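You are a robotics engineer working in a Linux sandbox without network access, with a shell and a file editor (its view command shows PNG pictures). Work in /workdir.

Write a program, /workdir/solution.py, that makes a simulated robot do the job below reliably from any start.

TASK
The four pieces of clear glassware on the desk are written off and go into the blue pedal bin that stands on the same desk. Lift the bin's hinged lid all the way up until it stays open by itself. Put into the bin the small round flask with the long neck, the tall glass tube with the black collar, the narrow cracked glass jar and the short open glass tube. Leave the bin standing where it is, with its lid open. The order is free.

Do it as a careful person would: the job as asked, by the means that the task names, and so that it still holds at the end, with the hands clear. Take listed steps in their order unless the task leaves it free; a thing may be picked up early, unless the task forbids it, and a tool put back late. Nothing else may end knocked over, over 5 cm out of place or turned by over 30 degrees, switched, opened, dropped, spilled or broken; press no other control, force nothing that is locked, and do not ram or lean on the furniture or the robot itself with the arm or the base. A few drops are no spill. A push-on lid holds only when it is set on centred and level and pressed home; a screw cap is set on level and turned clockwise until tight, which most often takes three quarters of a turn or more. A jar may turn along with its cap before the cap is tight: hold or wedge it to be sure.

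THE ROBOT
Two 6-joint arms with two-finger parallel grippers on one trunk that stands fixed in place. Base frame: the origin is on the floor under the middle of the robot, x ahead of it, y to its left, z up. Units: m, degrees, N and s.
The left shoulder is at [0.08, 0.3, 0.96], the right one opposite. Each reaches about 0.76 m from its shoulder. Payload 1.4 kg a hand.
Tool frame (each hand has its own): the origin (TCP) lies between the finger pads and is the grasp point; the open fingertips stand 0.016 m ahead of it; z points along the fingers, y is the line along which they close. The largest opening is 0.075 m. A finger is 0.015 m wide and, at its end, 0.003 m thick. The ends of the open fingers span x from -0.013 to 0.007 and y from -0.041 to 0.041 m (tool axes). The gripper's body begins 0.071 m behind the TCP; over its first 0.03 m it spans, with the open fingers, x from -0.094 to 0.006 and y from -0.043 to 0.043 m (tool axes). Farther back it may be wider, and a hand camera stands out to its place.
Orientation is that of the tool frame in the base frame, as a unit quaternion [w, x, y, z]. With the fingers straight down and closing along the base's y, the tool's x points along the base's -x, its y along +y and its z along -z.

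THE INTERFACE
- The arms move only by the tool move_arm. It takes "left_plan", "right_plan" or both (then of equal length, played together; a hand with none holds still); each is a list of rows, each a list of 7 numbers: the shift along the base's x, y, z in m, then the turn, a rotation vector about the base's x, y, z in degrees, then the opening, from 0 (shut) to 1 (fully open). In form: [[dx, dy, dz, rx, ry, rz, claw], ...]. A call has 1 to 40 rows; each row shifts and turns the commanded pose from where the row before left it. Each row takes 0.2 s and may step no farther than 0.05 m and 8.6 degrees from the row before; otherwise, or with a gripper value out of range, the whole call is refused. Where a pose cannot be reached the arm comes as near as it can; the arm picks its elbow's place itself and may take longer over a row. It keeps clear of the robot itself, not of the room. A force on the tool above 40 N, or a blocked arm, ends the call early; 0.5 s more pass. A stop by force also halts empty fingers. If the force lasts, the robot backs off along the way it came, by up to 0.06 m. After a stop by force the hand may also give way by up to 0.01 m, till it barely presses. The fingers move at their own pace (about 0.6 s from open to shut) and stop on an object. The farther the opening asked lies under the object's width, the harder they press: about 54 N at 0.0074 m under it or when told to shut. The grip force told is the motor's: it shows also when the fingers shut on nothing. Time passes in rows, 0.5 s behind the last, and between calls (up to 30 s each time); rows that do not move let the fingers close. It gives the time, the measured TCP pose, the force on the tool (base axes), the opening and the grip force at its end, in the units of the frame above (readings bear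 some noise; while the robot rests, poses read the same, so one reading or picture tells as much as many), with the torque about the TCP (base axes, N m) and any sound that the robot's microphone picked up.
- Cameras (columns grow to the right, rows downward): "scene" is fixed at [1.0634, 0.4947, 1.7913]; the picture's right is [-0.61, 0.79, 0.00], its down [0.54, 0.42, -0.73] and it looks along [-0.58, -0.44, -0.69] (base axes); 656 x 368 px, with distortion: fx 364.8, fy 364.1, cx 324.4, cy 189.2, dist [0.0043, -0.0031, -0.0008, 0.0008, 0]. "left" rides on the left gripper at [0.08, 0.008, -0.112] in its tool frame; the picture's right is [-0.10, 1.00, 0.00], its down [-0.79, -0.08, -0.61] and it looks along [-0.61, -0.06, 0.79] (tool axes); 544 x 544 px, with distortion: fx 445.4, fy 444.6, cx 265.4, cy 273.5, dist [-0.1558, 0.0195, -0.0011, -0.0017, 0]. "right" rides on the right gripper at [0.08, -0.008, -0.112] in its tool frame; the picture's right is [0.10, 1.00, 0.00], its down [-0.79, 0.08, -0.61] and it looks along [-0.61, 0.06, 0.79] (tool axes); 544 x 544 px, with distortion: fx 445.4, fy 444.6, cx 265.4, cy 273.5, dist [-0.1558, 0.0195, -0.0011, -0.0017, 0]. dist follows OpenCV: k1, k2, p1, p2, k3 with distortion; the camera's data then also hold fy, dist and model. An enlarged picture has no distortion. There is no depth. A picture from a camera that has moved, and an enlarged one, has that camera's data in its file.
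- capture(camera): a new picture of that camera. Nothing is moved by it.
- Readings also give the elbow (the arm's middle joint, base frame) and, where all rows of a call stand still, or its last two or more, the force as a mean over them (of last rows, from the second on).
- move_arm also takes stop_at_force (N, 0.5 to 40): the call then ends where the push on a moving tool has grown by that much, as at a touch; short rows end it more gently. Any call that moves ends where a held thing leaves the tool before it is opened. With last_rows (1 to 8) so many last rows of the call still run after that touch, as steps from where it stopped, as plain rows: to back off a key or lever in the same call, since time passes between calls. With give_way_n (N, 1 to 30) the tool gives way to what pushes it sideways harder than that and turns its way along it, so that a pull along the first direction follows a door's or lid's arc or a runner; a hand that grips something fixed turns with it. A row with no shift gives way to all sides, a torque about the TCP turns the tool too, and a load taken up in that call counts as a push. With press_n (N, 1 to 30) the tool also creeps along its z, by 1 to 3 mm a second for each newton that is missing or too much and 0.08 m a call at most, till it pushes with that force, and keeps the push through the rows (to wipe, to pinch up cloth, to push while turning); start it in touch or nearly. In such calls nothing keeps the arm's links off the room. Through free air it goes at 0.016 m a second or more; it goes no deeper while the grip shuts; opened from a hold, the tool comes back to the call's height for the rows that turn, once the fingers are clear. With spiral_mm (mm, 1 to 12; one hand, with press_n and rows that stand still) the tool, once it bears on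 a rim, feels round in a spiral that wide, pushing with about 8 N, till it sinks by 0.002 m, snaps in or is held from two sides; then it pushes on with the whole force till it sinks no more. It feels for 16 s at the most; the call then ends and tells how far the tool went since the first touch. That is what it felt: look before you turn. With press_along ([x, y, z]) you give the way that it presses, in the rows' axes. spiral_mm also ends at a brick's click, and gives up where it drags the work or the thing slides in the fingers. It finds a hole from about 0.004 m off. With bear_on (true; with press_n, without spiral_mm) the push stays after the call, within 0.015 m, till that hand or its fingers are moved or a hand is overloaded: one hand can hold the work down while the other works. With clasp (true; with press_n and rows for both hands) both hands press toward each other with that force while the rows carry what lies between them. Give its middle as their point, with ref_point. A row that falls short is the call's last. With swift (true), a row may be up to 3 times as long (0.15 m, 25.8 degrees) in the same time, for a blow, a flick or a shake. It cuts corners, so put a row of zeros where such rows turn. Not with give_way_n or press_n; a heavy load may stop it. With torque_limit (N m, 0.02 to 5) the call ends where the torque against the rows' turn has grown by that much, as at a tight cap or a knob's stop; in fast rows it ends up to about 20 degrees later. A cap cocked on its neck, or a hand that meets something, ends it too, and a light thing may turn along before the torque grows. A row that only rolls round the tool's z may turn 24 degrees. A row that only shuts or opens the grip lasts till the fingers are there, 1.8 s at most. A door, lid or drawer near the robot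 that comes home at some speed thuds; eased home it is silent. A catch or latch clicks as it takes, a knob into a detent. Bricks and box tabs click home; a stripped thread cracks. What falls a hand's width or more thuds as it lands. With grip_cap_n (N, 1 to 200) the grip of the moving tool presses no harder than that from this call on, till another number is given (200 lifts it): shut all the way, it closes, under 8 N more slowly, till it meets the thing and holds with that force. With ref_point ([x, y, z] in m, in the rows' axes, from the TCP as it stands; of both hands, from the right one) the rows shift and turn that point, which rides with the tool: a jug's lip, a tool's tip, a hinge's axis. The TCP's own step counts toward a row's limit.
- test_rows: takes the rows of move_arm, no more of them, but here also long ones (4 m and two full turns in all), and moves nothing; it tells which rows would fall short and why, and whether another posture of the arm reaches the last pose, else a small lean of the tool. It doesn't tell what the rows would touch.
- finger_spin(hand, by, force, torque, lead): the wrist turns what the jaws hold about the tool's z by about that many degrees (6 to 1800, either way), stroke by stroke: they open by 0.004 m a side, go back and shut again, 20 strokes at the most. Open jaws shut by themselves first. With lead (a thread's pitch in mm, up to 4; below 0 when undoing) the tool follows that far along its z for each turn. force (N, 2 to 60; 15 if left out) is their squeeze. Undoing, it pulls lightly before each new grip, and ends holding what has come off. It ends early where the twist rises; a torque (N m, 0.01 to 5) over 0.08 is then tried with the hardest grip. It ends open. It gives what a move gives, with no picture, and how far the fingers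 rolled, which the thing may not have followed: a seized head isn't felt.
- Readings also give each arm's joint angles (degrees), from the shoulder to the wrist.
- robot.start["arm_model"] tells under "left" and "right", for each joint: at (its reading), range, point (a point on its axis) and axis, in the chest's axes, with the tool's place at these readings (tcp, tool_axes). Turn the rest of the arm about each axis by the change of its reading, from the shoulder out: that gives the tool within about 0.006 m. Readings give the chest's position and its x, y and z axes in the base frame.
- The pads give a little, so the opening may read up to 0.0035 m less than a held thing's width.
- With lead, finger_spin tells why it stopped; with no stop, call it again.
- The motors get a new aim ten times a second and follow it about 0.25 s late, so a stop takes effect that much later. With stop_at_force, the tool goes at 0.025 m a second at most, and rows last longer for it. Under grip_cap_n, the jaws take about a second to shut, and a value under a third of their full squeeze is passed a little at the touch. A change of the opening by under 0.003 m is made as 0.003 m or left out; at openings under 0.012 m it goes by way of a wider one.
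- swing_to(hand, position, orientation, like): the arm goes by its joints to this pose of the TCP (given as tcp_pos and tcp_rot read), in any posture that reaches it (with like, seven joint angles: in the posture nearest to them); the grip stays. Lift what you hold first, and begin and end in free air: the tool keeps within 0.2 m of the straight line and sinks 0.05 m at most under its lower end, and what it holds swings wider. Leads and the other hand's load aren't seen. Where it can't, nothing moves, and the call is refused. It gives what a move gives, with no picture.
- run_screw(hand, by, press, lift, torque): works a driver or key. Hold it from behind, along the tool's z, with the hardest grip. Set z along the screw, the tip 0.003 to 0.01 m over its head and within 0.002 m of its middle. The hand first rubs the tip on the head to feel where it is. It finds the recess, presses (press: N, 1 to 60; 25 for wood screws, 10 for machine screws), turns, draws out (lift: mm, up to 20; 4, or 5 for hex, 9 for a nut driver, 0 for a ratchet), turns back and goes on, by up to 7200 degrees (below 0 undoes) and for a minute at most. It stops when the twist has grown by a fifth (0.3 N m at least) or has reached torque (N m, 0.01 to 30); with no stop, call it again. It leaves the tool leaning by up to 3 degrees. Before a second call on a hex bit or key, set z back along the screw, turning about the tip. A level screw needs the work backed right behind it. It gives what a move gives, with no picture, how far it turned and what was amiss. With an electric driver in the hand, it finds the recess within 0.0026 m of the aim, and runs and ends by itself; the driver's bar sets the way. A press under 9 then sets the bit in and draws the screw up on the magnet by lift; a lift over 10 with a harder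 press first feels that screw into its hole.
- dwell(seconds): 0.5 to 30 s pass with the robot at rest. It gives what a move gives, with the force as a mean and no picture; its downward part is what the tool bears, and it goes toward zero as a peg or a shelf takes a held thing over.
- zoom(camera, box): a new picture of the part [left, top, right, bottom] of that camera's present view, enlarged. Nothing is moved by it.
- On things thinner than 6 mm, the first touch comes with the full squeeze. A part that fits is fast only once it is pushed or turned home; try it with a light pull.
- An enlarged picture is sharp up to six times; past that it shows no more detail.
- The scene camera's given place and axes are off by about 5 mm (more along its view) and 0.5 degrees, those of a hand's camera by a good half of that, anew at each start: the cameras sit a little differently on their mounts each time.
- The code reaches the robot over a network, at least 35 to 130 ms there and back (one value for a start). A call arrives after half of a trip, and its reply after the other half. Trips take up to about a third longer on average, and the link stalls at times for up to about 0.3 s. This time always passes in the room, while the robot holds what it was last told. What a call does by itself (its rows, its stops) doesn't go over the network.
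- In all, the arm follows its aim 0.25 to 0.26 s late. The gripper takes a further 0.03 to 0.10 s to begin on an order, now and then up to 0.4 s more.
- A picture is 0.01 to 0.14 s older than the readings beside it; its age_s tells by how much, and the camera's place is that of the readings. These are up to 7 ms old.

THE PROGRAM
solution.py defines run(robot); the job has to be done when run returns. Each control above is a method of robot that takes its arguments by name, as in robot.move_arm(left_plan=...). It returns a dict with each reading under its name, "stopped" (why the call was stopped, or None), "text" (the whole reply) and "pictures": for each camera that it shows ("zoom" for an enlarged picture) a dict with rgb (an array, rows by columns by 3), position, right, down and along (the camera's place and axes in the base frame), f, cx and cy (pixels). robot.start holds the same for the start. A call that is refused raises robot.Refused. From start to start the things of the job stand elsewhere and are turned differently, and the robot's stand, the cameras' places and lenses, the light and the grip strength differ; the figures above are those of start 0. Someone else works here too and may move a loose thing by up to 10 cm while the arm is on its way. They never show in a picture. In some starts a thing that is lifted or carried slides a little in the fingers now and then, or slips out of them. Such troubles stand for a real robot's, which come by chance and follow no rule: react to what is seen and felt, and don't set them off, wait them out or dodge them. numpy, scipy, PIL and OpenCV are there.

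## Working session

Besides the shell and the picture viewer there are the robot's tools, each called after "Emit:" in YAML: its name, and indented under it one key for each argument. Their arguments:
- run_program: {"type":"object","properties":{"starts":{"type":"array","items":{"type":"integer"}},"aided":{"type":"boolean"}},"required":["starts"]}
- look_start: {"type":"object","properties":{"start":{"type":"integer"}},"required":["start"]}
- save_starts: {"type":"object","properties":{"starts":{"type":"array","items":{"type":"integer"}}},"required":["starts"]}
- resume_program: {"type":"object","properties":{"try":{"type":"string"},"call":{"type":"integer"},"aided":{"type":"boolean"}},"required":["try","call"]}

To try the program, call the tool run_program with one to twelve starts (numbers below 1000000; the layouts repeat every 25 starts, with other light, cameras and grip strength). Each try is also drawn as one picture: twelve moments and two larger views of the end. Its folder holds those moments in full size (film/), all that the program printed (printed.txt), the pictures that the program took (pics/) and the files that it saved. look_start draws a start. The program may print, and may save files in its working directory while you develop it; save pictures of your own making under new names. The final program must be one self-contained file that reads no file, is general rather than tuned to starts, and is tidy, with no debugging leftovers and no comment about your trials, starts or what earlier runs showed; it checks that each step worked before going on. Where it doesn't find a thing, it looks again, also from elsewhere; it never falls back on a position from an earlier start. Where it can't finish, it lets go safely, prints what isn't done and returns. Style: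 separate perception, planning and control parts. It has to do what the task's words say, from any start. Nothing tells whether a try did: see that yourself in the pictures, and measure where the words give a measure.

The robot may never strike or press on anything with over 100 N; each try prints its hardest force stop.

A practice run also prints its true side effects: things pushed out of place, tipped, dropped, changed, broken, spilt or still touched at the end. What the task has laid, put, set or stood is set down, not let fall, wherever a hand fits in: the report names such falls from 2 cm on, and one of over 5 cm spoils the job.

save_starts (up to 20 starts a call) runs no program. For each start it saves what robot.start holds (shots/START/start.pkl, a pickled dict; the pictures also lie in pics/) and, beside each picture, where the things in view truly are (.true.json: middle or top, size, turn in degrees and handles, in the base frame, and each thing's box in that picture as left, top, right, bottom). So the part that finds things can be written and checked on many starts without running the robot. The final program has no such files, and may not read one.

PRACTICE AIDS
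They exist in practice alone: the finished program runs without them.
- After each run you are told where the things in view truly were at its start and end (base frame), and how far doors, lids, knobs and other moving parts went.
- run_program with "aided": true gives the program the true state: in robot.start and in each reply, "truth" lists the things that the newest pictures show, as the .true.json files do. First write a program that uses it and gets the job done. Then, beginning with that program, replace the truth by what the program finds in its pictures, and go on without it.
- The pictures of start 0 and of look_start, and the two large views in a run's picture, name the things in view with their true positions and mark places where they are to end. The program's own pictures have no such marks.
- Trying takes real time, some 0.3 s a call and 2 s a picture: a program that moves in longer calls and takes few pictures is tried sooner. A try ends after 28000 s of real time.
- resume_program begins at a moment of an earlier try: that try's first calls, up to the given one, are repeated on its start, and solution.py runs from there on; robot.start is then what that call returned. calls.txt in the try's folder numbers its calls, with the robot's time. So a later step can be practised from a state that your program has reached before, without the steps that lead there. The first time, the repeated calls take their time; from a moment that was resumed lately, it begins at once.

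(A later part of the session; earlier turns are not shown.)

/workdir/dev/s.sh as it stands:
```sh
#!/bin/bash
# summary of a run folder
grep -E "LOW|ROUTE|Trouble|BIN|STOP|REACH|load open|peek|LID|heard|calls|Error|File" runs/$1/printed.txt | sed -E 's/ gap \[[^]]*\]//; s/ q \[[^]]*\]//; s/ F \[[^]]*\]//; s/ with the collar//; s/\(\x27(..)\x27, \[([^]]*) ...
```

```bash
cd /workdir; dev/s.sh 039_start117 | grep -v "no piece"; for s in 108 116 102; do echo; dev/s.sh 039_start$s | grep -v "peek\|LID"; done
```

```text
LID right call 23 T 65
ROUTE flask right 36.0 0.032 [ 0.539 -0.143  0.73 ] call 37 T 117
     over -0/36
   STOP stopped in row 7 (right hand): the held thing left the tool; the commanded pose is now the call 52
Trouble: the flask has slipped out
ROUTE flask right 61.0 0.032 [ 0.539 -0.143  0.73 ] call 59 T 174
     over 28/61 28/60
   LOW flask h -2 plan 4 miss [-1, -1, -1] err [4, 6, -3] tilt 1 call 79
ROUTE flask left 51.0 0.001 None call 84 T 239
   peek#26 []
     over 1/50
Trouble: the flask would stay too high over the bin's floor
     over 4/54
   LOW flask h 25 plan 26 miss [-3, 0, -6] [1, 2, 2] site [23, -59] err [2, 3, 11] tilt 3 call 121
   peek#34 [fl(19, -55, 0;0)]
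ROUTE tall tube right 61.0 0.032 [ 0.54  -0.194  0.73 ] call 131 T 376
     over 32/61 32/61
   LOW tall  h -2 plan 3 miss [-1, 0, 0] err [2, 6, -2] tilt 1 call 152
ROUTE tall tube left 61.0 0.007 None call 157 T 446
     over 8/53
Trouble: the tall tube would stay too high over the bin's floor
Trouble: the tall tube would stay too high over the bin's floor
Trouble: the tall tube would stay too high over the bin's floor
     over 9/53
   LOW tall  h 5 plan 3 miss [1, -1, 7] err [1, -1, 5] tilt 0 call 178
   peek#51 [fl(19, -56, 0;0)]
ROUTE tall tube left 61.0 0.007 None call 188 T 534
     over 7/60 8/59
   LOW tall  h 36 plan 25 miss [-1, 0, 13] [4, 5, 5] site [57, 38] err [2, 4, 2] tilt 2 call 220
   peek#61 [fl(19, -56, 0;0), ta(48, 43, 1;0)]
ROUTE cracked jar left 74.0 0.032 None call 231 T 656
     over 32/73 33/76
   LOW crack h 169 plan 171 miss [-1, 0, 6] [-19, -6, 2] site [52, 42] err [-4, 3, -2] tilt 1 call 264
   peek#71 [fl(19, -55, 0;0), ta(48, 42, 1;0), cr(52, 42, 171;0)]
calls 305 {'move_arm': 1075, 'capture': 194, 'zoom': 38, 'swing_to': 1} T 779 cpu 482 t 1892

ROUTE short tube left 61.0 0.032 [0.497 0.061 0.73 ] call 35 T 114
     over 31/61 32/62
   LOW short h 0 plan 4 miss [0, -1, 2] err [-4, 9, -1] tilt 0 call 56
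ROUTE short tube right 29.0 0.013 None call 61 T 170
     over 12/30 12/29
   LOW short h 29 plan 30 miss [2, -1, 2] [2, 5, 5] site [28, 55] err [9, 15, 1] tilt 9 call 102
ROUTE cracked jar left 61.0 0.032 [0.517 0.086 0.73 ] call 112 T 300
     over 33/62 32/61
   LOW crack h -1 plan 4 miss [0, 0, 1] err [-6, 14, -2] tilt 0 call 133
ROUTE cracked jar right 36.0 0.022 None call 138 T 353
     over 21/36 20/37
   LOW crack h 34 plan 29 miss [0, 0, 5] [7, 8, 8] site [46, -38] err [7, 9, -2] tilt 5 call 167
ROUTE flask right 51.0 0.022 None call 178 T 446
     over 23/50 23/50
   LOW flask h 9 plan 12 miss [0, 0, 0] [3, 3, 7] site [-38, 65] err [6, 15, 0] tilt 0 call 209
ROUTE tall tube right 43.0 0.032 None call 219 T 554
     over 32/43 25/46
   LOW tall  h 13 plan 14 miss [-1, 0, 1] [3, 7, 12] site [73, 15] err [11, 12, 1] tilt 1 call 249
calls 259 {'move_arm': 933, 'capture': 75, 'zoom': 9} T 664 cpu 263 t 1355

ROUTE cracked jar left 61.0 0.032 [0.488 0.172 0.731] call 35 T 112
     over 32/61 32/63
   LOW crack h -2 plan 4 miss [-1, 1, -2] err [-6, 0, -2] tilt 0 call 55
ROUTE cracked jar right 43.0 0.013 None call 60 T 184
     over 11/43 11/43
   LOW crack h 32 plan 33 miss [1, 1, -1] [2, 4, 6] site [7, 58] err [-3, 0, -1] tilt 5 call 98
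ROUTE flask right 43.0 0.022 None call 108 T 332
     over 22/43 21/44
   LOW flask h 18 plan 15 miss [-1, -2, 6] [4, 5, 6] site [55, -42] err [-1, -6, 0] tilt 0 call 138
ROUTE tall tube right 51.0 0.013 None call 149 T 452
     over 11/51 10/51
   LOW tall  h 15 plan 15 miss [-1, -1, 3] [5, 8, 11] site [56, 32] err [-2, -5, -1] tilt 1 call 179
ROUTE short tube left 51.0 0.032 [0.533 0.222 0.731] call 189 T 570
     over 31/52 31/52
   LOW short h -1 plan 4 miss [0, 0, 1] err [-4, -1, -1] tilt 0 call 210
ROUTE short tube right 61.0 0.032 None call 215 T 643
     over 31/62 31/62
   LOW short h 169 plan 171 miss [0, 1, 5] [-20, -8, 3] site [57, 34] err [-2, -3, 0] tilt 0 call 246
calls 256 {'move_arm': 1001, 'capture': 67, 'zoom': 8} T 758 cpu 387 t 1552

   BIN moved 2.8 [590, -250]
ROUTE short tube left 74.0 0.032 [ 0.516 -0.02   0.731] call 36 T 117
     over 33/75 34/76
   LOW short h 2 plan 3 miss [1, -2, 6] err [-5, 5, 3] tilt 1 call 58
ROUTE short tube right 29.0 0.022 None call 64 T 181
     over 21/28 19/29
   LOW short h 26 plan 24 miss [4, 0, 1] [4, 7, 7] site [24, 58] err [2, 6, -4] tilt 5 call 102
ROUTE cracked jar left 51.0 0.032 [0.539 0.054 0.731] call 112 T 316
     over 30/52 30/52
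   LOW crack h 0 plan 4 miss [1, 1, 3] err [-5, 6, -1] tilt 0 call 133
ROUTE cracked jar right 36.0 0.013 None call 138 T 369
     over 13/37 12/37
   LOW crack h 23 plan 15 miss [3, 0, 8] [12, 12, 13] site [42, -49] err [3, 3, -3] tilt 3 call 166
ROUTE flask right 43.0 0.022 None call 177 T 461
     over 0/43 -0/46
   LOW flask h -2 plan 2 miss [4, 2, 5] [-1, 2, 3] site [83, 14] err [4, 5, -3] tilt 1 call 210
ROUTE tall tube right 61.0 0.013 None call 221 T 580
     over 15/59 14/59
   LOW tall  h 13 plan 9 miss [4, 1, 10] [7, 7, 8] site [-20, 75] err [1, 10, -2] tilt 1 call 256
calls 267 {'move_arm': 970, 'capture': 80, 'zoom': 9} T 704 cpu 270 t 1411
```

```bash
cd /workdir && ls && wc -l dev/p*.py dev/x.py && cat mk && cat dev/s.sh
```

```text
bak
dev
m.png
mk
mont.py
pics
runs
shots
show.sh
solution.py
start0
tmp
   194 dev/p0.py
   533 dev/p1.py
   148 dev/p1b.py
   818 dev/p2.py
   224 dev/p3.py
   343 dev/p4.py
    76 dev/x.py
  2336 total
#!/bin/bash
cd /workdir; cat dev/p0.py dev/p1.py dev/p1b.py dev/p2.py dev/p3.py dev/p4.py > solution.py; [ "$1" = x ] && cat dev/x.py >> solution.py; python3 -c "import ast;ast.parse(open('solution.py').read())"; wc -l solution.py
#!/bin/bash
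# summary of a run folder
grep -E "LOW|ROUTE|Trouble|BIN|STOP|REACH|load open|peek|LID|heard|calls|Error|File" runs/$1/printed.txt | sed -E 's/ gap \[[^]]*\]//; s/ q \[[^]]*\]//; s/ F \[[^]]*\]//; s/ with the collar//; s/\(\x27(..)\x27, \[([^]]*)\], ([0-9]+), [^)]*\)/\1(\2;\3)/g' | cut -c1-150 | awk '/load open/{printf "%s", (p?"":"     over") " " $5 "/" $7; p=1; next} {if(p)print ""; p=0; print}'
```

```bash
cd /workdir && cat dev/p0.py
```

```text
"""Open the pedal bin's lid and put the four pieces of glassware into the bin.

The file has four parts: shared models, perception, planning and control.
Lengths are in metres and angles in degrees, in the robot's base frame.
"""
from collections import namedtuple
from contextlib import suppress
from dataclasses import dataclass, field, replace
from itertools import permutations, product

import cv2
import numpy as np
from scipy.spatial.transform import Rotation, Slerp

# ----------------------------------------------------------------------------
# Shared models
# ----------------------------------------------------------------------------

HANDS = ("left", "right")
UP = np.array([0.0, 0.0, 1.0])
DESK_Z = 0.73
MAX_OPENING = 0.075

# The bin in its own frame: origin under its middle, hinge towards +y.
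BIN_RADIUS = 0.125
BODY_RADIUS = 0.122
PLINTH_TOP = 0.025
BAND_FOOT = 0.336
MOUTH_RADIUS = 0.114
RIM_RADIUS = 0.12
BIN_HEIGHT = 0.345
BIN_FLOOR = 0.023
HINGE = np.array([0.0, 0.125, 0.349])
LID_RADIUS = 0.126
LID_RINGS = ((0.126, 0.0), (0.124, 0.008), (0.10, 0.02), (0.06, 0.028))     # radius, height
LID_STOP = 94.0
TAB_END = 0.273             # from the hinge to the free edge of the lid's tab

RNG = np.random.default_rng(0)


class Failed(Exception):
    """A step did not work; the message says which."""


class Stopped(Failed):
    """The robot has ended a move early."""


class Slipped(Failed):
    """A piece has left the fingers."""

    def __init__(self, piece):
        super().__init__(f"the {piece.kind.name} has slipped out")
        self.piece = piece


@dataclass(frozen=True)
class Kind:
    """A piece of glassware as a solid of revolution."""
    name: str
    profile: tuple          # (height, radius) from the foot to the mouth
    collar: tuple = ()      # heights between which it is black
    mark: float = None      # height of a thin dark line round it

    @property
    def length(self):
        return self.profile[-1][0]

    @property
    def rims(self):
        """Height and radius of the thick rings at the foot and the mouth."""
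        return (0.002, self.radius(0.0) - 0.0014), (self.length - 0.001, self.radius(self.length) - 0.0009)

    def radius(self, height):
        return np.interp(height, *zip(*self.profile))

    def slope(self, height):
        return (self.radius(height + 0.002) - self.radius(height - 0.002)) / 0.004


FLASK = Kind("flask", ((0.0, 0.019), (0.012, 0.029), (0.038, 0.0305), (0.0745, 0.0076), (0.16, 0.0076)),
             mark=0.1153)
TALL_TUBE = Kind("tall tube with the collar", ((0.0, 0.0155), (0.17, 0.0155)), collar=(0.14, 0.165))
JAR = Kind("cracked jar", ((0.0, 0.0174), (0.125, 0.0174)))
SHORT_TUBE = Kind("short tube", ((0.0, 0.0174), (0.11, 0.0174)))
KINDS = (FLASK, TALL_TUBE, JAR, SHORT_TUBE)


@dataclass(frozen=True, eq=False)
class Piece:
    kind: Kind
    foot: np.ndarray
    axis: np.ndarray = field(default_factory=UP.copy)

    def at(self, height):
        return self.foot + np.multiply.outer(height, self.axis)

    @property
    def middle(self):
        return self.at(self.kind.length / 2)

    @property
    def mouth(self):
        return self.at(self.kind.length)

    @property
    def upright(self):
        return self.axis[2] > 0.7

    def moved(self, shift, turn=np.eye(3)):
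        return replace(self, foot=turn @ self.foot + shift, axis=turn @ self.axis)

    def spheres(self):
        """Centres and radii of balls that fill the piece."""
        ends = self.kind.radius([0.0, self.kind.length]) / 2
        heights = np.linspace(ends[0], self.kind.length - ends[1], 9)
        return self.at(heights), self.kind.radius(heights) + 0.001


@dataclass(frozen=True, eq=False)
class Bin:
    foot: np.ndarray
    heading: float = 0.0
    lid: float = 0.0
    contents: tuple = ()    # the pieces in it

    @property
    def floor(self):
        return self.foot + BIN_FLOOR * UP

    def covers(self, points):
        return norm((points - self.foot)[..., :2]) < MOUTH_RADIUS

    def to_base(self, local):
        return self.foot + apply(turn_about(2, self.heading), local)

    def to_local(self, points):
        return (points - self.foot) @ turn_about(2, self.heading)


def lid_to_bin(points, angle):
    """Lid frame (origin on the hinge, as the bin's when shut) to bin frame."""
    return HINGE + apply(turn_about(0, -np.asarray(angle)), points)


def norm(vectors):
    return np.sqrt(np.einsum("...i,...i", vectors, vectors))


def unit(vectors):
    return vectors / np.maximum(norm(vectors), 1e-9)[..., None]


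def apply(turns, vectors):
    return np.einsum("...ij,...j->...i", turns, vectors)


def stack(*parts):
    return np.stack(np.broadcast_arrays(*parts), axis=-1)


def turn_about(axis, angle):
    """Rotation matrices about the coordinate axis 0, 1 or 2."""
    angle = np.radians(angle)
    i, j = (axis + 1) % 3, (axis + 2) % 3
    turns = np.zeros(np.shape(angle) + (3, 3))
    turns[..., axis, axis] = 1.0
    turns[..., i, i] = turns[..., j, j] = np.cos(angle)
    turns[..., j, i] = np.sin(angle)
    turns[..., i, j] = -np.sin(angle)
    return turns


def minimise(cost, mean, spread, size=160, rounds=14, first=None):
    """Evolution strategy for a cost that takes a batch of parameter rows."""
    mean = np.array(mean, float)
    covariance = np.diag(np.square(spread).astype(float))
    weights = np.log(size // 6 + 0.5) - np.log(np.arange(1, size // 6 + 1))
    weights /= weights.sum()
    best, lowest = mean, np.inf
    for count in [first or size] + [size] * (rounds - 1):
        root = np.linalg.cholesky(covariance + 1e-14 * np.eye(len(mean)))
        trials = mean + RNG.standard_normal((count, len(mean))) @ root.T
        trials[0] = best
        costs = np.concatenate([cost(trials[i:i + 400]) for i in range(0, count, 400)])
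        order = np.argsort(costs)[:len(weights)]
        best, lowest = trials[order[0]], costs[order[0]]
        mean = weights @ trials[order]
        offsets = trials[order] - mean
        covariance = 0.35 * covariance + 0.85 * (offsets.T * weights) @ offsets
    return best, lowest
```

```bash
cd /workdir && sed -n 1,420p dev/p2.py
```

```text
# ----------------------------------------------------------------------------
# Planning: kinematics and collision model
# ----------------------------------------------------------------------------

UPPER_ARM, FOREARM, WRIST_LINK = 0.264, 0.2523, 0.074
SHOULDER_OFFSET = 0.02
ELBOW_BEND = 13.8
WRIST_TO_TCP = np.array([0.044, 0.0, 0.1663])
FINGERTIP = np.array([-0.002, 0.0, 0.008])
# Working ranges, kept inside the joints' ends and away from singular postures.
JOINT_LOW = np.array([-85.0, -60.0, 23.0, -84.0, -75.0, -115.0])
JOINT_HIGH = np.array([85.0, 100.0, 160.0, 84.0, 75.0, 115.0])
BENT_ELBOW = 46.0           # from here on the arm is well away from being straight
PARKED = np.array([0.0, -28.0, 118.0, 55.0, 0.0, 0.0])

# Balls (x, y, z, radius) along the edges of each part, in that part's frame.
# A finger's y counts from its pad.
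FINGER_BALLS = np.array(
    [(0.001, -0.001, 0.011, 0.005), (-0.006, -0.001, 0.010, 0.005),
     (0.001, 0.001, -0.008, 0.005), (-0.018, 0.001, -0.011, 0.005),
     (0.001, 0.006, -0.027, 0.005), (-0.036, 0.007, -0.031, 0.005),
     (0.000, 0.014, -0.046, 0.006), (-0.058, 0.014, -0.049, 0.006)]
    + [(x, 0.021, -0.064, 0.006) for x in (0.0, -0.029, -0.059, -0.088)])
PALM_BALLS = np.array(
    [(x, y, -0.086, 0.012) for x in (-0.004, -0.031, -0.057, -0.084) for y in (-0.033, 0.033)]
    + [(-0.004, 0.0, -0.086, 0.012), (-0.084, 0.0, -0.086, 0.012), (-0.082, 0.0, -0.112, 0.014)]
    + [(-0.044, 0.0, z, 0.03) for z in (-0.115, -0.135, -0.155, -0.175)]
    + [(x, x / 10, -0.124 + x / 14, 0.008) for x in (0.005, 0.025, 0.045, 0.063)])
# The left hand's camera is a cube; the right hand is the left one's mirror image.
CAMERA_MIDDLE = np.array([0.0871, 0.0087, -0.1213])
CAMERA_AXES = np.array([(-0.1, 1.0, 0.0), (-0.79, -0.08, -0.61), (-0.61, -0.06, 0.79)])
CAMERA_BALLS = np.array([(*CAMERA_MIDDLE + np.dot(corner, CAMERA_AXES), 0.003)
                         for corner in product((-0.0083, 0.0083), repeat=3)] + [(*CAMERA_MIDDLE, 0.013)])
WRIST_BALLS = np.array([(0, 0, 0, 0.034), (0, 0, 0.02, 0.029), (0, 0, 0.04, 0.0295),
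                        (-0.062, 0, 0.074, 0.038)])
FOREARM_BALLS = np.array([(-0.05 * (1 - z / FOREARM), 0, z, radius) for z, radius in (
    (0.04, 0.038), (0.09, 0.038), (0.13, 0.038), (0.16, 0.038), (0.185, 0.039), (0.205, 0.042),
    (0.22, 0.044), (0.235, 0.038))] + [(0, 0, 0, 0.045)])
TIP_BALLS = 8               # the first balls of a hand: the ends of both fingers
HAND_BALLS = 2 * len(FINGER_BALLS) + len(PALM_BALLS)
CAMERA = slice(HAND_BALLS, HAND_BALLS + len(CAMERA_BALLS))


def other_hand(hand):
    return HANDS[1 - HANDS.index(hand)]


def arm_base(hand):
    return np.array([0.06, 0.3 if hand == "left" else -0.3, 0.96])


def attitude(yaw, pitch, roll=0.0):
    """Tool axes: fingers towards `yaw`, `pitch` below level, rolled about themselves."""
    return turn_about(2, yaw) @ turn_about(1, 90.0 + np.asarray(pitch)) @ turn_about(2, roll)


def bearing(hand, point):
    offset = point - arm_base(hand)
    return np.degrees(np.arctan2(offset[..., 1], offset[..., 0]))


def link_frames(hand, q):
    """Origins and axes of the upper arm, forearm, wrist link and tool."""
    swing = turn_about(2, q[..., 0])
    upper = swing @ turn_about(1, q[..., 1])
    fore = swing @ turn_about(1, q[..., 1] + q[..., 2] - ELBOW_BEND)
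    link = swing @ turn_about(1, q[..., 1] + q[..., 2] + q[..., 3])
    tool = link @ turn_about(0, q[..., 4]) @ turn_about(2, q[..., 5])
    shoulder = arm_base(hand) + SHOULDER_OFFSET * swing[..., 0]
    elbow = shoulder + UPPER_ARM * upper[..., 2]
    wrist = elbow + FOREARM * fore[..., 2]
    tcp = wrist + WRIST_LINK * link[..., 2] + tool @ WRIST_TO_TCP
    return (shoulder, upper), (elbow, fore), (wrist, link), (tcp, tool)


def tool_pose(hand, q):
    return link_frames(hand, q)[-1]


def joints_for(hand, tcp, axes):
    """Joint angles for tool poses; a pose too far away gives an elbow beyond its range."""
    centre = tcp - axes @ WRIST_TO_TCP - arm_base(hand)
    swing = np.degrees(np.arctan2(centre[..., 1], centre[..., 0]))
    rest = turn_about(2, -swing) @ axes
    lean = np.arctan2(rest[..., 0, 2], rest[..., 2, 2]) % (2 * np.pi)
    side = np.arcsin(np.clip(-rest[..., 1, 2], -1, 1))
    roll = np.arctan2(rest[..., 1, 0], rest[..., 1, 1])
    out = np.hypot(centre[..., 0], centre[..., 1]) - SHOULDER_OFFSET - WRIST_LINK * np.sin(lean)
    up = centre[..., 2] - WRIST_LINK * np.cos(lean)
    cosine = (out ** 2 + up ** 2 - UPPER_ARM ** 2 - FOREARM ** 2) / (2 * UPPER_ARM * FOREARM)
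    bend = np.arccos(np.clip(cosine, -1, 1)) - np.maximum(cosine - 1, 0)
    shoulder = np.arctan2(out, up) - np.arctan2(FOREARM * np.sin(bend),
                                                UPPER_ARM + FOREARM * np.cos(bend))
    elbow = bend + np.radians(ELBOW_BEND)
    return stack(swing, *np.degrees(np.broadcast_arrays(
        shoulder, elbow, lean - shoulder - elbow, side, roll)))


def overreach(q, spare=0.0):
    """Degrees by which postures lie outside the working ranges less `spare`."""
    return np.maximum(np.maximum(JOINT_LOW + spare - q, q - JOINT_HIGH + spare), 0).sum(-1)


@dataclass(frozen=True, eq=False)
class Body:
    """An arm with its finger opening and the piece that it holds (in the tool frame)."""
    hand: str
    opening: float = MAX_OPENING
    load: Piece = None

    def tool_balls(self):
        fingers = np.repeat(FINGER_BALLS, 2, axis=0)
        fingers[:, 1] = (fingers[:, 1] + self.opening / 2) * np.resize([1, -1], len(fingers))
        parts = [fingers, np.vstack([PALM_BALLS, CAMERA_BALLS]) * [1, 1 if self.hand == "left" else -1, 1, 1]]
        if self.load is not None:
            parts.append(np.column_stack(self.load.spheres()))
        return np.vstack(parts)

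    def balls(self, q):
        """Centres (..., n, 3) and radii (n) of the balls that cover it; the tool's come first."""
        _, elbow, wrist, tool = link_frames(self.hand, q)
        groups = (tool, self.tool_balls()), (wrist, WRIST_BALLS), (elbow, FOREARM_BALLS)
        centres = [origin[..., None, :] + balls[:, :3] @ np.swapaxes(axes, -1, -2)
                   for (origin, axes), balls in groups]
        return np.concatenate(centres, -2), np.concatenate([b[:, 3] for _, b in groups])


def corner_gap(*excesses):
    """Signed distance to a convex solid, from the distances beyond each of its faces."""
    outside = np.sqrt(sum(np.maximum(e, 0) ** 2 for e in excesses))
    return outside + np.minimum(np.maximum.reduce(np.broadcast_arrays(*excesses)), 0)


def box_gap(points, low, high):
    return corner_gap(*(np.maximum(low[i] - points[..., i], points[..., i] - high[i])
                        for i in range(3)))


def rod_gap(points, start, end, radius):
    line = end - start
    offset = points - start
    share = np.clip(np.einsum("...i,...i", offset, line) / norm(line) ** 2, 0, 1)
    return norm(offset - share[..., None] * line) - radius


def piece_gap(points, piece):
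    offset = points - piece.foot
    height = offset @ piece.axis
    out = np.sqrt(np.maximum(norm(offset) ** 2 - height ** 2, 0))
    length = piece.kind.length
    gap = corner_gap(out - piece.kind.radius(length), np.abs(height - length / 2) - length / 2)
    belly, radius = max(piece.kind.profile, key=lambda ring: ring[1])
    return np.minimum(gap, np.hypot(out, height - belly) - radius - 0.002) if belly else gap


def bin_gap(points, bin_):
    """Distance to the bin's wall, hinge and pedal."""
    local = bin_.to_local(points)
    out = np.hypot(local[..., 0], local[..., 1])
    wall = corner_gap(np.maximum(out - BIN_RADIUS, MOUTH_RADIUS - out), local[..., 2] - BIN_HEIGHT)
    hinge = box_gap(local, (-0.045, 0.112, 0.31), (0.045, 0.135, 0.365))
    pedal = box_gap(local, (-0.043, -0.178, 0.0), (0.043, -0.12, 0.048))
    return np.minimum(wall, np.minimum(hinge, pedal))


def lid_gap(points, bin_, angle):
    """Distance to the lid with its tab; `angle` broadcasts against the points."""
    x, y, z = np.moveaxis(bin_.to_local(points) - HINGE, -1, 0)
    sine, cosine = np.sin(np.radians(angle)), np.cos(np.radians(angle))
    along, above = z * sine - y * cosine, z * cosine + y * sine
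    out = np.hypot(x, along - LID_RADIUS)
    disc = corner_gap(out - LID_RADIUS, np.abs(above - 0.006) - 0.009)
    dome = corner_gap(out - 0.1, np.abs(above - 0.018) - 0.018)
    tab = corner_gap(np.abs(x) - 0.04, np.abs(along - TAB_END + 0.02) - 0.02,
                     np.abs(above - 0.003) - 0.005)
    return np.minimum(disc, np.minimum(dome, tab))


@dataclass(frozen=True, eq=False)
class World:
    """What an arm has to keep clear of."""
    bin: Bin
    pieces: tuple
    idle_arm: tuple         # (start, end, radius) rods
    unseen: float = 0.0     # height of what may stand anywhere on the desk

    @property
    def desk(self):
        return self.bin.foot[2]

    def without(self, kind):
        return replace(self, pieces=tuple(p for p in self.pieces if p.kind is not kind))

    def desk_gap(self, points):
        return corner_gap(0.42 - points[..., 0], points[..., 2] - self.desk - self.unseen)

    def fixed_gap(self, points):
        """Distance to the robot's trunk, its idle arm and the bounds of the workplace."""
        x, y, z = np.moveaxis(points, -1, 0)
        sides = [0.0] + [piece.middle[1] for piece in self.pieces]
        gaps = [corner_gap(x - 0.14, z - 0.895), np.hypot(x, y) - 0.035, 0.89 - x,
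                max(0.5, max(sides) + 0.25) - y, y - min(-0.7, min(sides) - 0.25)]
        return np.minimum.reduce(gaps + [rod_gap(points, *rod) for rod in self.idle_arm])

    def things_gap(self, points):
        return np.minimum.reduce([bin_gap(points, self.bin), self.fixed_gap(points)]
                                 + [piece_gap(points, piece) for piece in self.pieces])

    def gap(self, points):
        return np.minimum.reduce([self.things_gap(points), self.desk_gap(points),
                                  lid_gap(points, self.bin, self.bin.lid)])


def arm_rods(body, q):
    """Coarse rods (start, end, radius) round an arm, without its load."""
    (shoulder, _), (elbow, fore), (wrist, link), (tcp, axes) = link_frames(body.hand, q)
    rods = [(shoulder, elbow, 0.055), (elbow + fore @ [-0.04, 0.0, 0.0], wrist, 0.055),
            (wrist, wrist + link @ [-0.05, 0.0, 0.074], 0.045)]
    for start, end, radius in (((0.0, 0.0, 0.0), (-0.035, 0.0, -0.055), body.opening / 2 + 0.014),
                               ((-0.07, 0.0, -0.085), (-0.018, 0.0, -0.085), 0.048),
                               ((-0.044, 0.0, -0.11), (-0.044, 0.0, -0.19), 0.04),
                               ((0.0, 0.0, -0.124), (0.085, 0.0, -0.118), 0.02)):
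        rods.append((tcp + axes @ start, tcp + axes @ end, radius))
    return tuple(rods)


def self_gap(body, q, centres, radii):
    """Distance from the tool and its load to the arm's own foot and upper arm."""
    (shoulder, _), (elbow, _), _, _ = link_frames(body.hand, q)
    count = len(body.tool_balls())
    gaps = rod_gap(centres[..., :count, :], shoulder[..., None, :], elbow[..., None, :], 0.045)
    return (gaps - radii[:count]).min(-1)


def clearance(world, body, q):
    centres, radii = body.balls(q)
    return np.minimum((world.gap(centres) - radii).min(-1), self_gap(body, q, centres, radii))


def lack(value, wanted):
    """Squared shortfall, in centimetres."""
    return (100 * np.maximum(wanted - value, 0)) ** 2


# ----------------------------------------------------------------------------
# Planning: free moves, views and the lid's arc
# ----------------------------------------------------------------------------

ROOMY, TIGHT = 0.05, 0.02   # wanted and least clearance of a free move
CAMERA_PLACE = np.array([0.08, 0.0, -0.112])
CAMERA_DIP = 20.0           # from the fingers to the clear part of the picture


def plan_path(world, body, start, goal):
    """A smooth joint path that keeps clear, and keeps a load over the desk where it can."""
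    ends = clearance(world, body, np.array([start, goal]))
    least = min(TIGHT, ends.min() - 0.004)
    allowed = overreach(np.array([start, goal])).max() + 2.0

    def paths(bends, count):
        t = np.linspace(0, 1, count)[:, None]
        waves = np.sin(np.pi * t * [1, 2, 3])
        return start + t * (goal - start) + waves @ bends.reshape(-1, 3, 6)

    def cost(bends):
        q = paths(bends, 22)
        tcp, axes = tool_pose(body.hand, q)
        steps = norm(np.diff(tcp, axis=1)) + 0.002 * norm(np.diff(q, axis=1))
        from_start = np.pad(np.cumsum(steps, axis=1), ((0, 0), (1, 0)))
        wanted = np.minimum(ROOMY, np.minimum(ends[0] + 0.3 * from_start,
                                              ends[1] + 0.3 * (from_start[:, -1:] - from_start)))
        stretch = np.maximum(min(start[2], goal[2], BENT_ELBOW) - q[..., 2], 0)
        trouble = lack(clearance(world, body, q), wanted) + 0.3 * (overreach(q) + stretch) ** 2
        if body.load is not None:
            load_x = (tcp + axes @ body.load.middle)[..., 0]
            trouble += 0.03 * lack(load_x, min(load_x[0, 0], load_x[0, -1]))
        return 60 * (steps ** 2).sum(1) + 2 * trouble.mean(1) + trouble.max(1)

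    found = []
    for scale in (0.5, 1.0, 1.5):
        spread = scale * np.outer([1.0, 0.4, 0.2], [15, 20, 25, 25, 15, 10]).ravel()
        bends, value = minimise(cost, np.zeros(18), spread, size=72, rounds=16, first=200)
        path = paths(bends, 120)[0]
        gap = clearance(world, body, path).min()
        if gap >= least and overreach(path).max() <= allowed:
            found.append((value, path))
            if gap >= min(0.8 * ROOMY, ends.min() - 0.004):
                break
    if not found:
        raise Failed(f"no clear path for the {body.hand} arm")
    return min(found, key=lambda pair: pair[0])[1]


def plan_view(world, body, target, distance, yaw, dip, roll=0.0):
    """A posture whose hand camera has `target` in clear view, from about this direction."""
    def postures(p):
        sight = attitude(p[:, 0], p[:, 1], p[:, 3])
        axes = sight @ turn_about(1, CAMERA_DIP)
        camera = target - p[:, 2:3] * sight[..., 2]
        return joints_for(body.hand, camera - axes @ CAMERA_PLACE, axes), camera

    def cost(p):
        q, camera = postures(p)
        line = np.linspace(camera, target, 9, axis=1)[:, :6]
        hidden = np.minimum(bin_gap(line, world.bin), lid_gap(line, world.bin, world.bin.lid))
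        return (lack(clearance(world, body, q), ROOMY + 0.015) + overreach(q, 8) ** 2
                + lack(hidden.min(1), 0.03) + (np.square((p - wish) / tolerance)).sum(1))

    wish, tolerance = np.array([yaw, dip, distance, roll]), np.array([20, 12, 0.04, 15])
    best, _ = minimise(cost, wish, tolerance, first=400)
    q = postures(best[None])[0][0]
    if overreach(q) > 0 or clearance(world, body, q) < 0.035:
        raise Failed(f"no place from which the {body.hand} hand can look")
    return q


def plan_peek(world, body):
    """A posture whose hand camera stands over the open bin and looks at its floor."""
    def cost(q):
        tcp, axes = tool_pose(body.hand, q)
        line = world.bin.floor - tcp - axes @ CAMERA_PLACE
        sight = apply(np.swapaxes(axes @ turn_about(1, -CAMERA_DIP - 2), -1, -2), unit(line))
        return (lack(clearance(world, body, q), 0.04) + overreach(q, 3) ** 2
                + lack(MOUTH_RADIUS - norm(line[:, :2]), 0.03) / 2 + lack(line[:, 2], -0.5)
                + np.square((sight - UP) / [0.05, 0.16, 0.1]).sum(1))

    seeds = [[bearing(body.hand, world.bin.foot), 35, 45, 70, 0, roll] for roll in (-100, 100)]
    q, _ = min((minimise(cost, seed, [5, 8, 10, 8, 15, 10], first=400) for seed in seeds),
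               key=lambda pair: pair[1])
    if overreach(q) > 0 or clearance(world, body, q) < 0.022:
        raise Failed(f"the {body.hand} camera does not get over the bin")
    return q


@dataclass(frozen=True, eq=False)
class LidStroke:
    """Shut fingertips go under the lid's tab and push the lid round its hinge."""
    hand: str
    shape: np.ndarray       # yaw, pitch and roll at the start, halfway and the end; last contact
    cost: float = 0.0

    def pose(self, bin_, angle):
        tcp, axes = stroke_poses(self.shape[None], bin_, np.atleast_1d(angle).astype(float))
        return (tcp[0], axes[0]) if np.ndim(angle) else (tcp[0, 0], axes[0, 0])

    def ready_pose(self, bin_, away):
        tcp, axes = ready_poses(self.shape[None], bin_, away)
        return tcp[0], axes[0]


def stroke_poses(shapes, bin_, angles):
    t = np.clip(angles / LID_STOP, 0, 1)[:, None]
    blend = np.hstack([(1 - t) * (1 - 2 * t), 4 * t * (1 - t), t * (2 * t - 1)])
    yaw, pitch, roll = np.moveaxis(blend @ shapes[:, :9].reshape(-1, 3, 3), -1, 0)
    axes = attitude(yaw + bin_.heading, pitch, roll)
    along = np.interp(angles, [5, 20], [2 * BIN_RADIUS + 0.004, 2 * BIN_RADIUS - 0.012])
    slide = np.interp(angles, [25, 85], [0.0, 1.0])
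    contact = stack(slide * shapes[:, 9:10], -(along + slide * (shapes[:, 10:11] - along)), -0.008)
    return bin_.to_base(lid_to_bin(contact, angles)) - axes @ FINGERTIP, axes


def ready_poses(shapes, bin_, away):
    """Below the tab and `away` from the bin's wall."""
    tcp, axes = stroke_poses(shapes, bin_, np.zeros(1))
    return tcp[:, 0] + bin_.to_base(np.array([0.0, -away, -0.025])) - bin_.foot, axes[:, 0]


def plan_lid_stroke(world, hand):
    bin_, body = world.bin, Body(hand, 0.0)
    angles = np.array([0, 0, 0, 12, 25, 40, 55, 70, 82, LID_STOP + 2.0])
    wish = np.array([35, -5, 90, 35, -15, 45, 45, -20, 0, -0.01, 0.235])
    tolerance = np.array([20, 12, 15, 25, 20, 30, 25, 20, 30, 0.04, 0.04])

    def measures(shapes):
        tcp, axes = stroke_poses(shapes, bin_, angles)
        tcp[:, 0], tcp[:, 1] = (ready_poses(shapes, bin_, away)[0] for away in (0.06, 0.0))
        q = joints_for(hand, tcp, axes)
        centres, radii = body.balls(q)
        lid = lid_gap(centres, bin_, angles[:, None]) - radii
        rest = np.minimum(world.things_gap(centres), world.desk_gap(centres)) - radii
        gaps = np.minimum(lid, rest)
        fingers = gaps[..., TIP_BALLS:2 * len(FINGER_BALLS)].min((1, 2))
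        palm = np.minimum(gaps[..., 2 * len(FINGER_BALLS):].min(2),
                          self_gap(body, q, centres, radii)).min(1)
        return q, fingers, palm

    def cost(shapes):
        q, fingers, palm = measures(shapes)
        on_lid = LID_RADIUS - np.hypot(shapes[:, 9], shapes[:, 10] - LID_RADIUS)
        return (2 * lack(fingers, 0.012) + lack(palm, 0.04) + 4 * lack(on_lid, 0.018)
                + overreach(q, 10).max(1) ** 2 / 10 + np.square((shapes - wish) / tolerance).sum(1))

    best, value = minimise(cost, wish, tolerance, size=120, rounds=25, first=600)
    q, fingers, palm = measures(best[None])
    if overreach(q).max() > 0 or fingers[0] < -0.007 or palm[0] < 0.015:
        return None
    return LidStroke(hand, best, value)


# ----------------------------------------------------------------------------
# Planning: grasps, the way down into the bin, and the routes that join them
# ----------------------------------------------------------------------------

PAD = np.array([-0.002, 0.0, 0.007])        # middle of the fingertips' pads
STAND_OFF = 0.06
LIFT = 0.035
LEAST_GAP, WANTED_GAP = 0.0015, 0.012       # between the arm and the bin on the way down
LEAST_PLAY = 0.009          # of the hand across the bin, in which it would jam
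RIM_SPARE = 0.004           # more for the camera where it could catch on the rim
FLARE = 0.6                 # of the funnel over the bin's mouth
SLIGHT_FALL = 0.017         # up to here a piece counts as set down
SHORT_FALL, LONGEST_FALL = 0.032, 0.045     # wanted and allowed where the hand does not reach the floor
SUPPORTS = FLASK, TALL_TUBE     # these should stay standing, as the short ones may have to go on them
SITE_RADIUS = 0.062         # nearer the bin's middle, no other piece can be stood on a piece
STANDING_HEIGHT = 0.19      # what stands on the bin's floor ends below this
LONGEST_SPAN = 0.66         # from an arm's foot to the middle of a bin that it serves
OVERHANG_COSTS = {0.001: 100.0, 0.007: 45.0, 0.013: 15.0, 0.022: 3.0, 0.032: 0.0}
WIDE_MOUTH_COST, NARROW_MOUTH_COST = 70.0, 170.0    # of standing a piece on another one
FALL_COST, STAGING_COST, FAIR_DETOUR = 12.0, 7.0, 30.0
```

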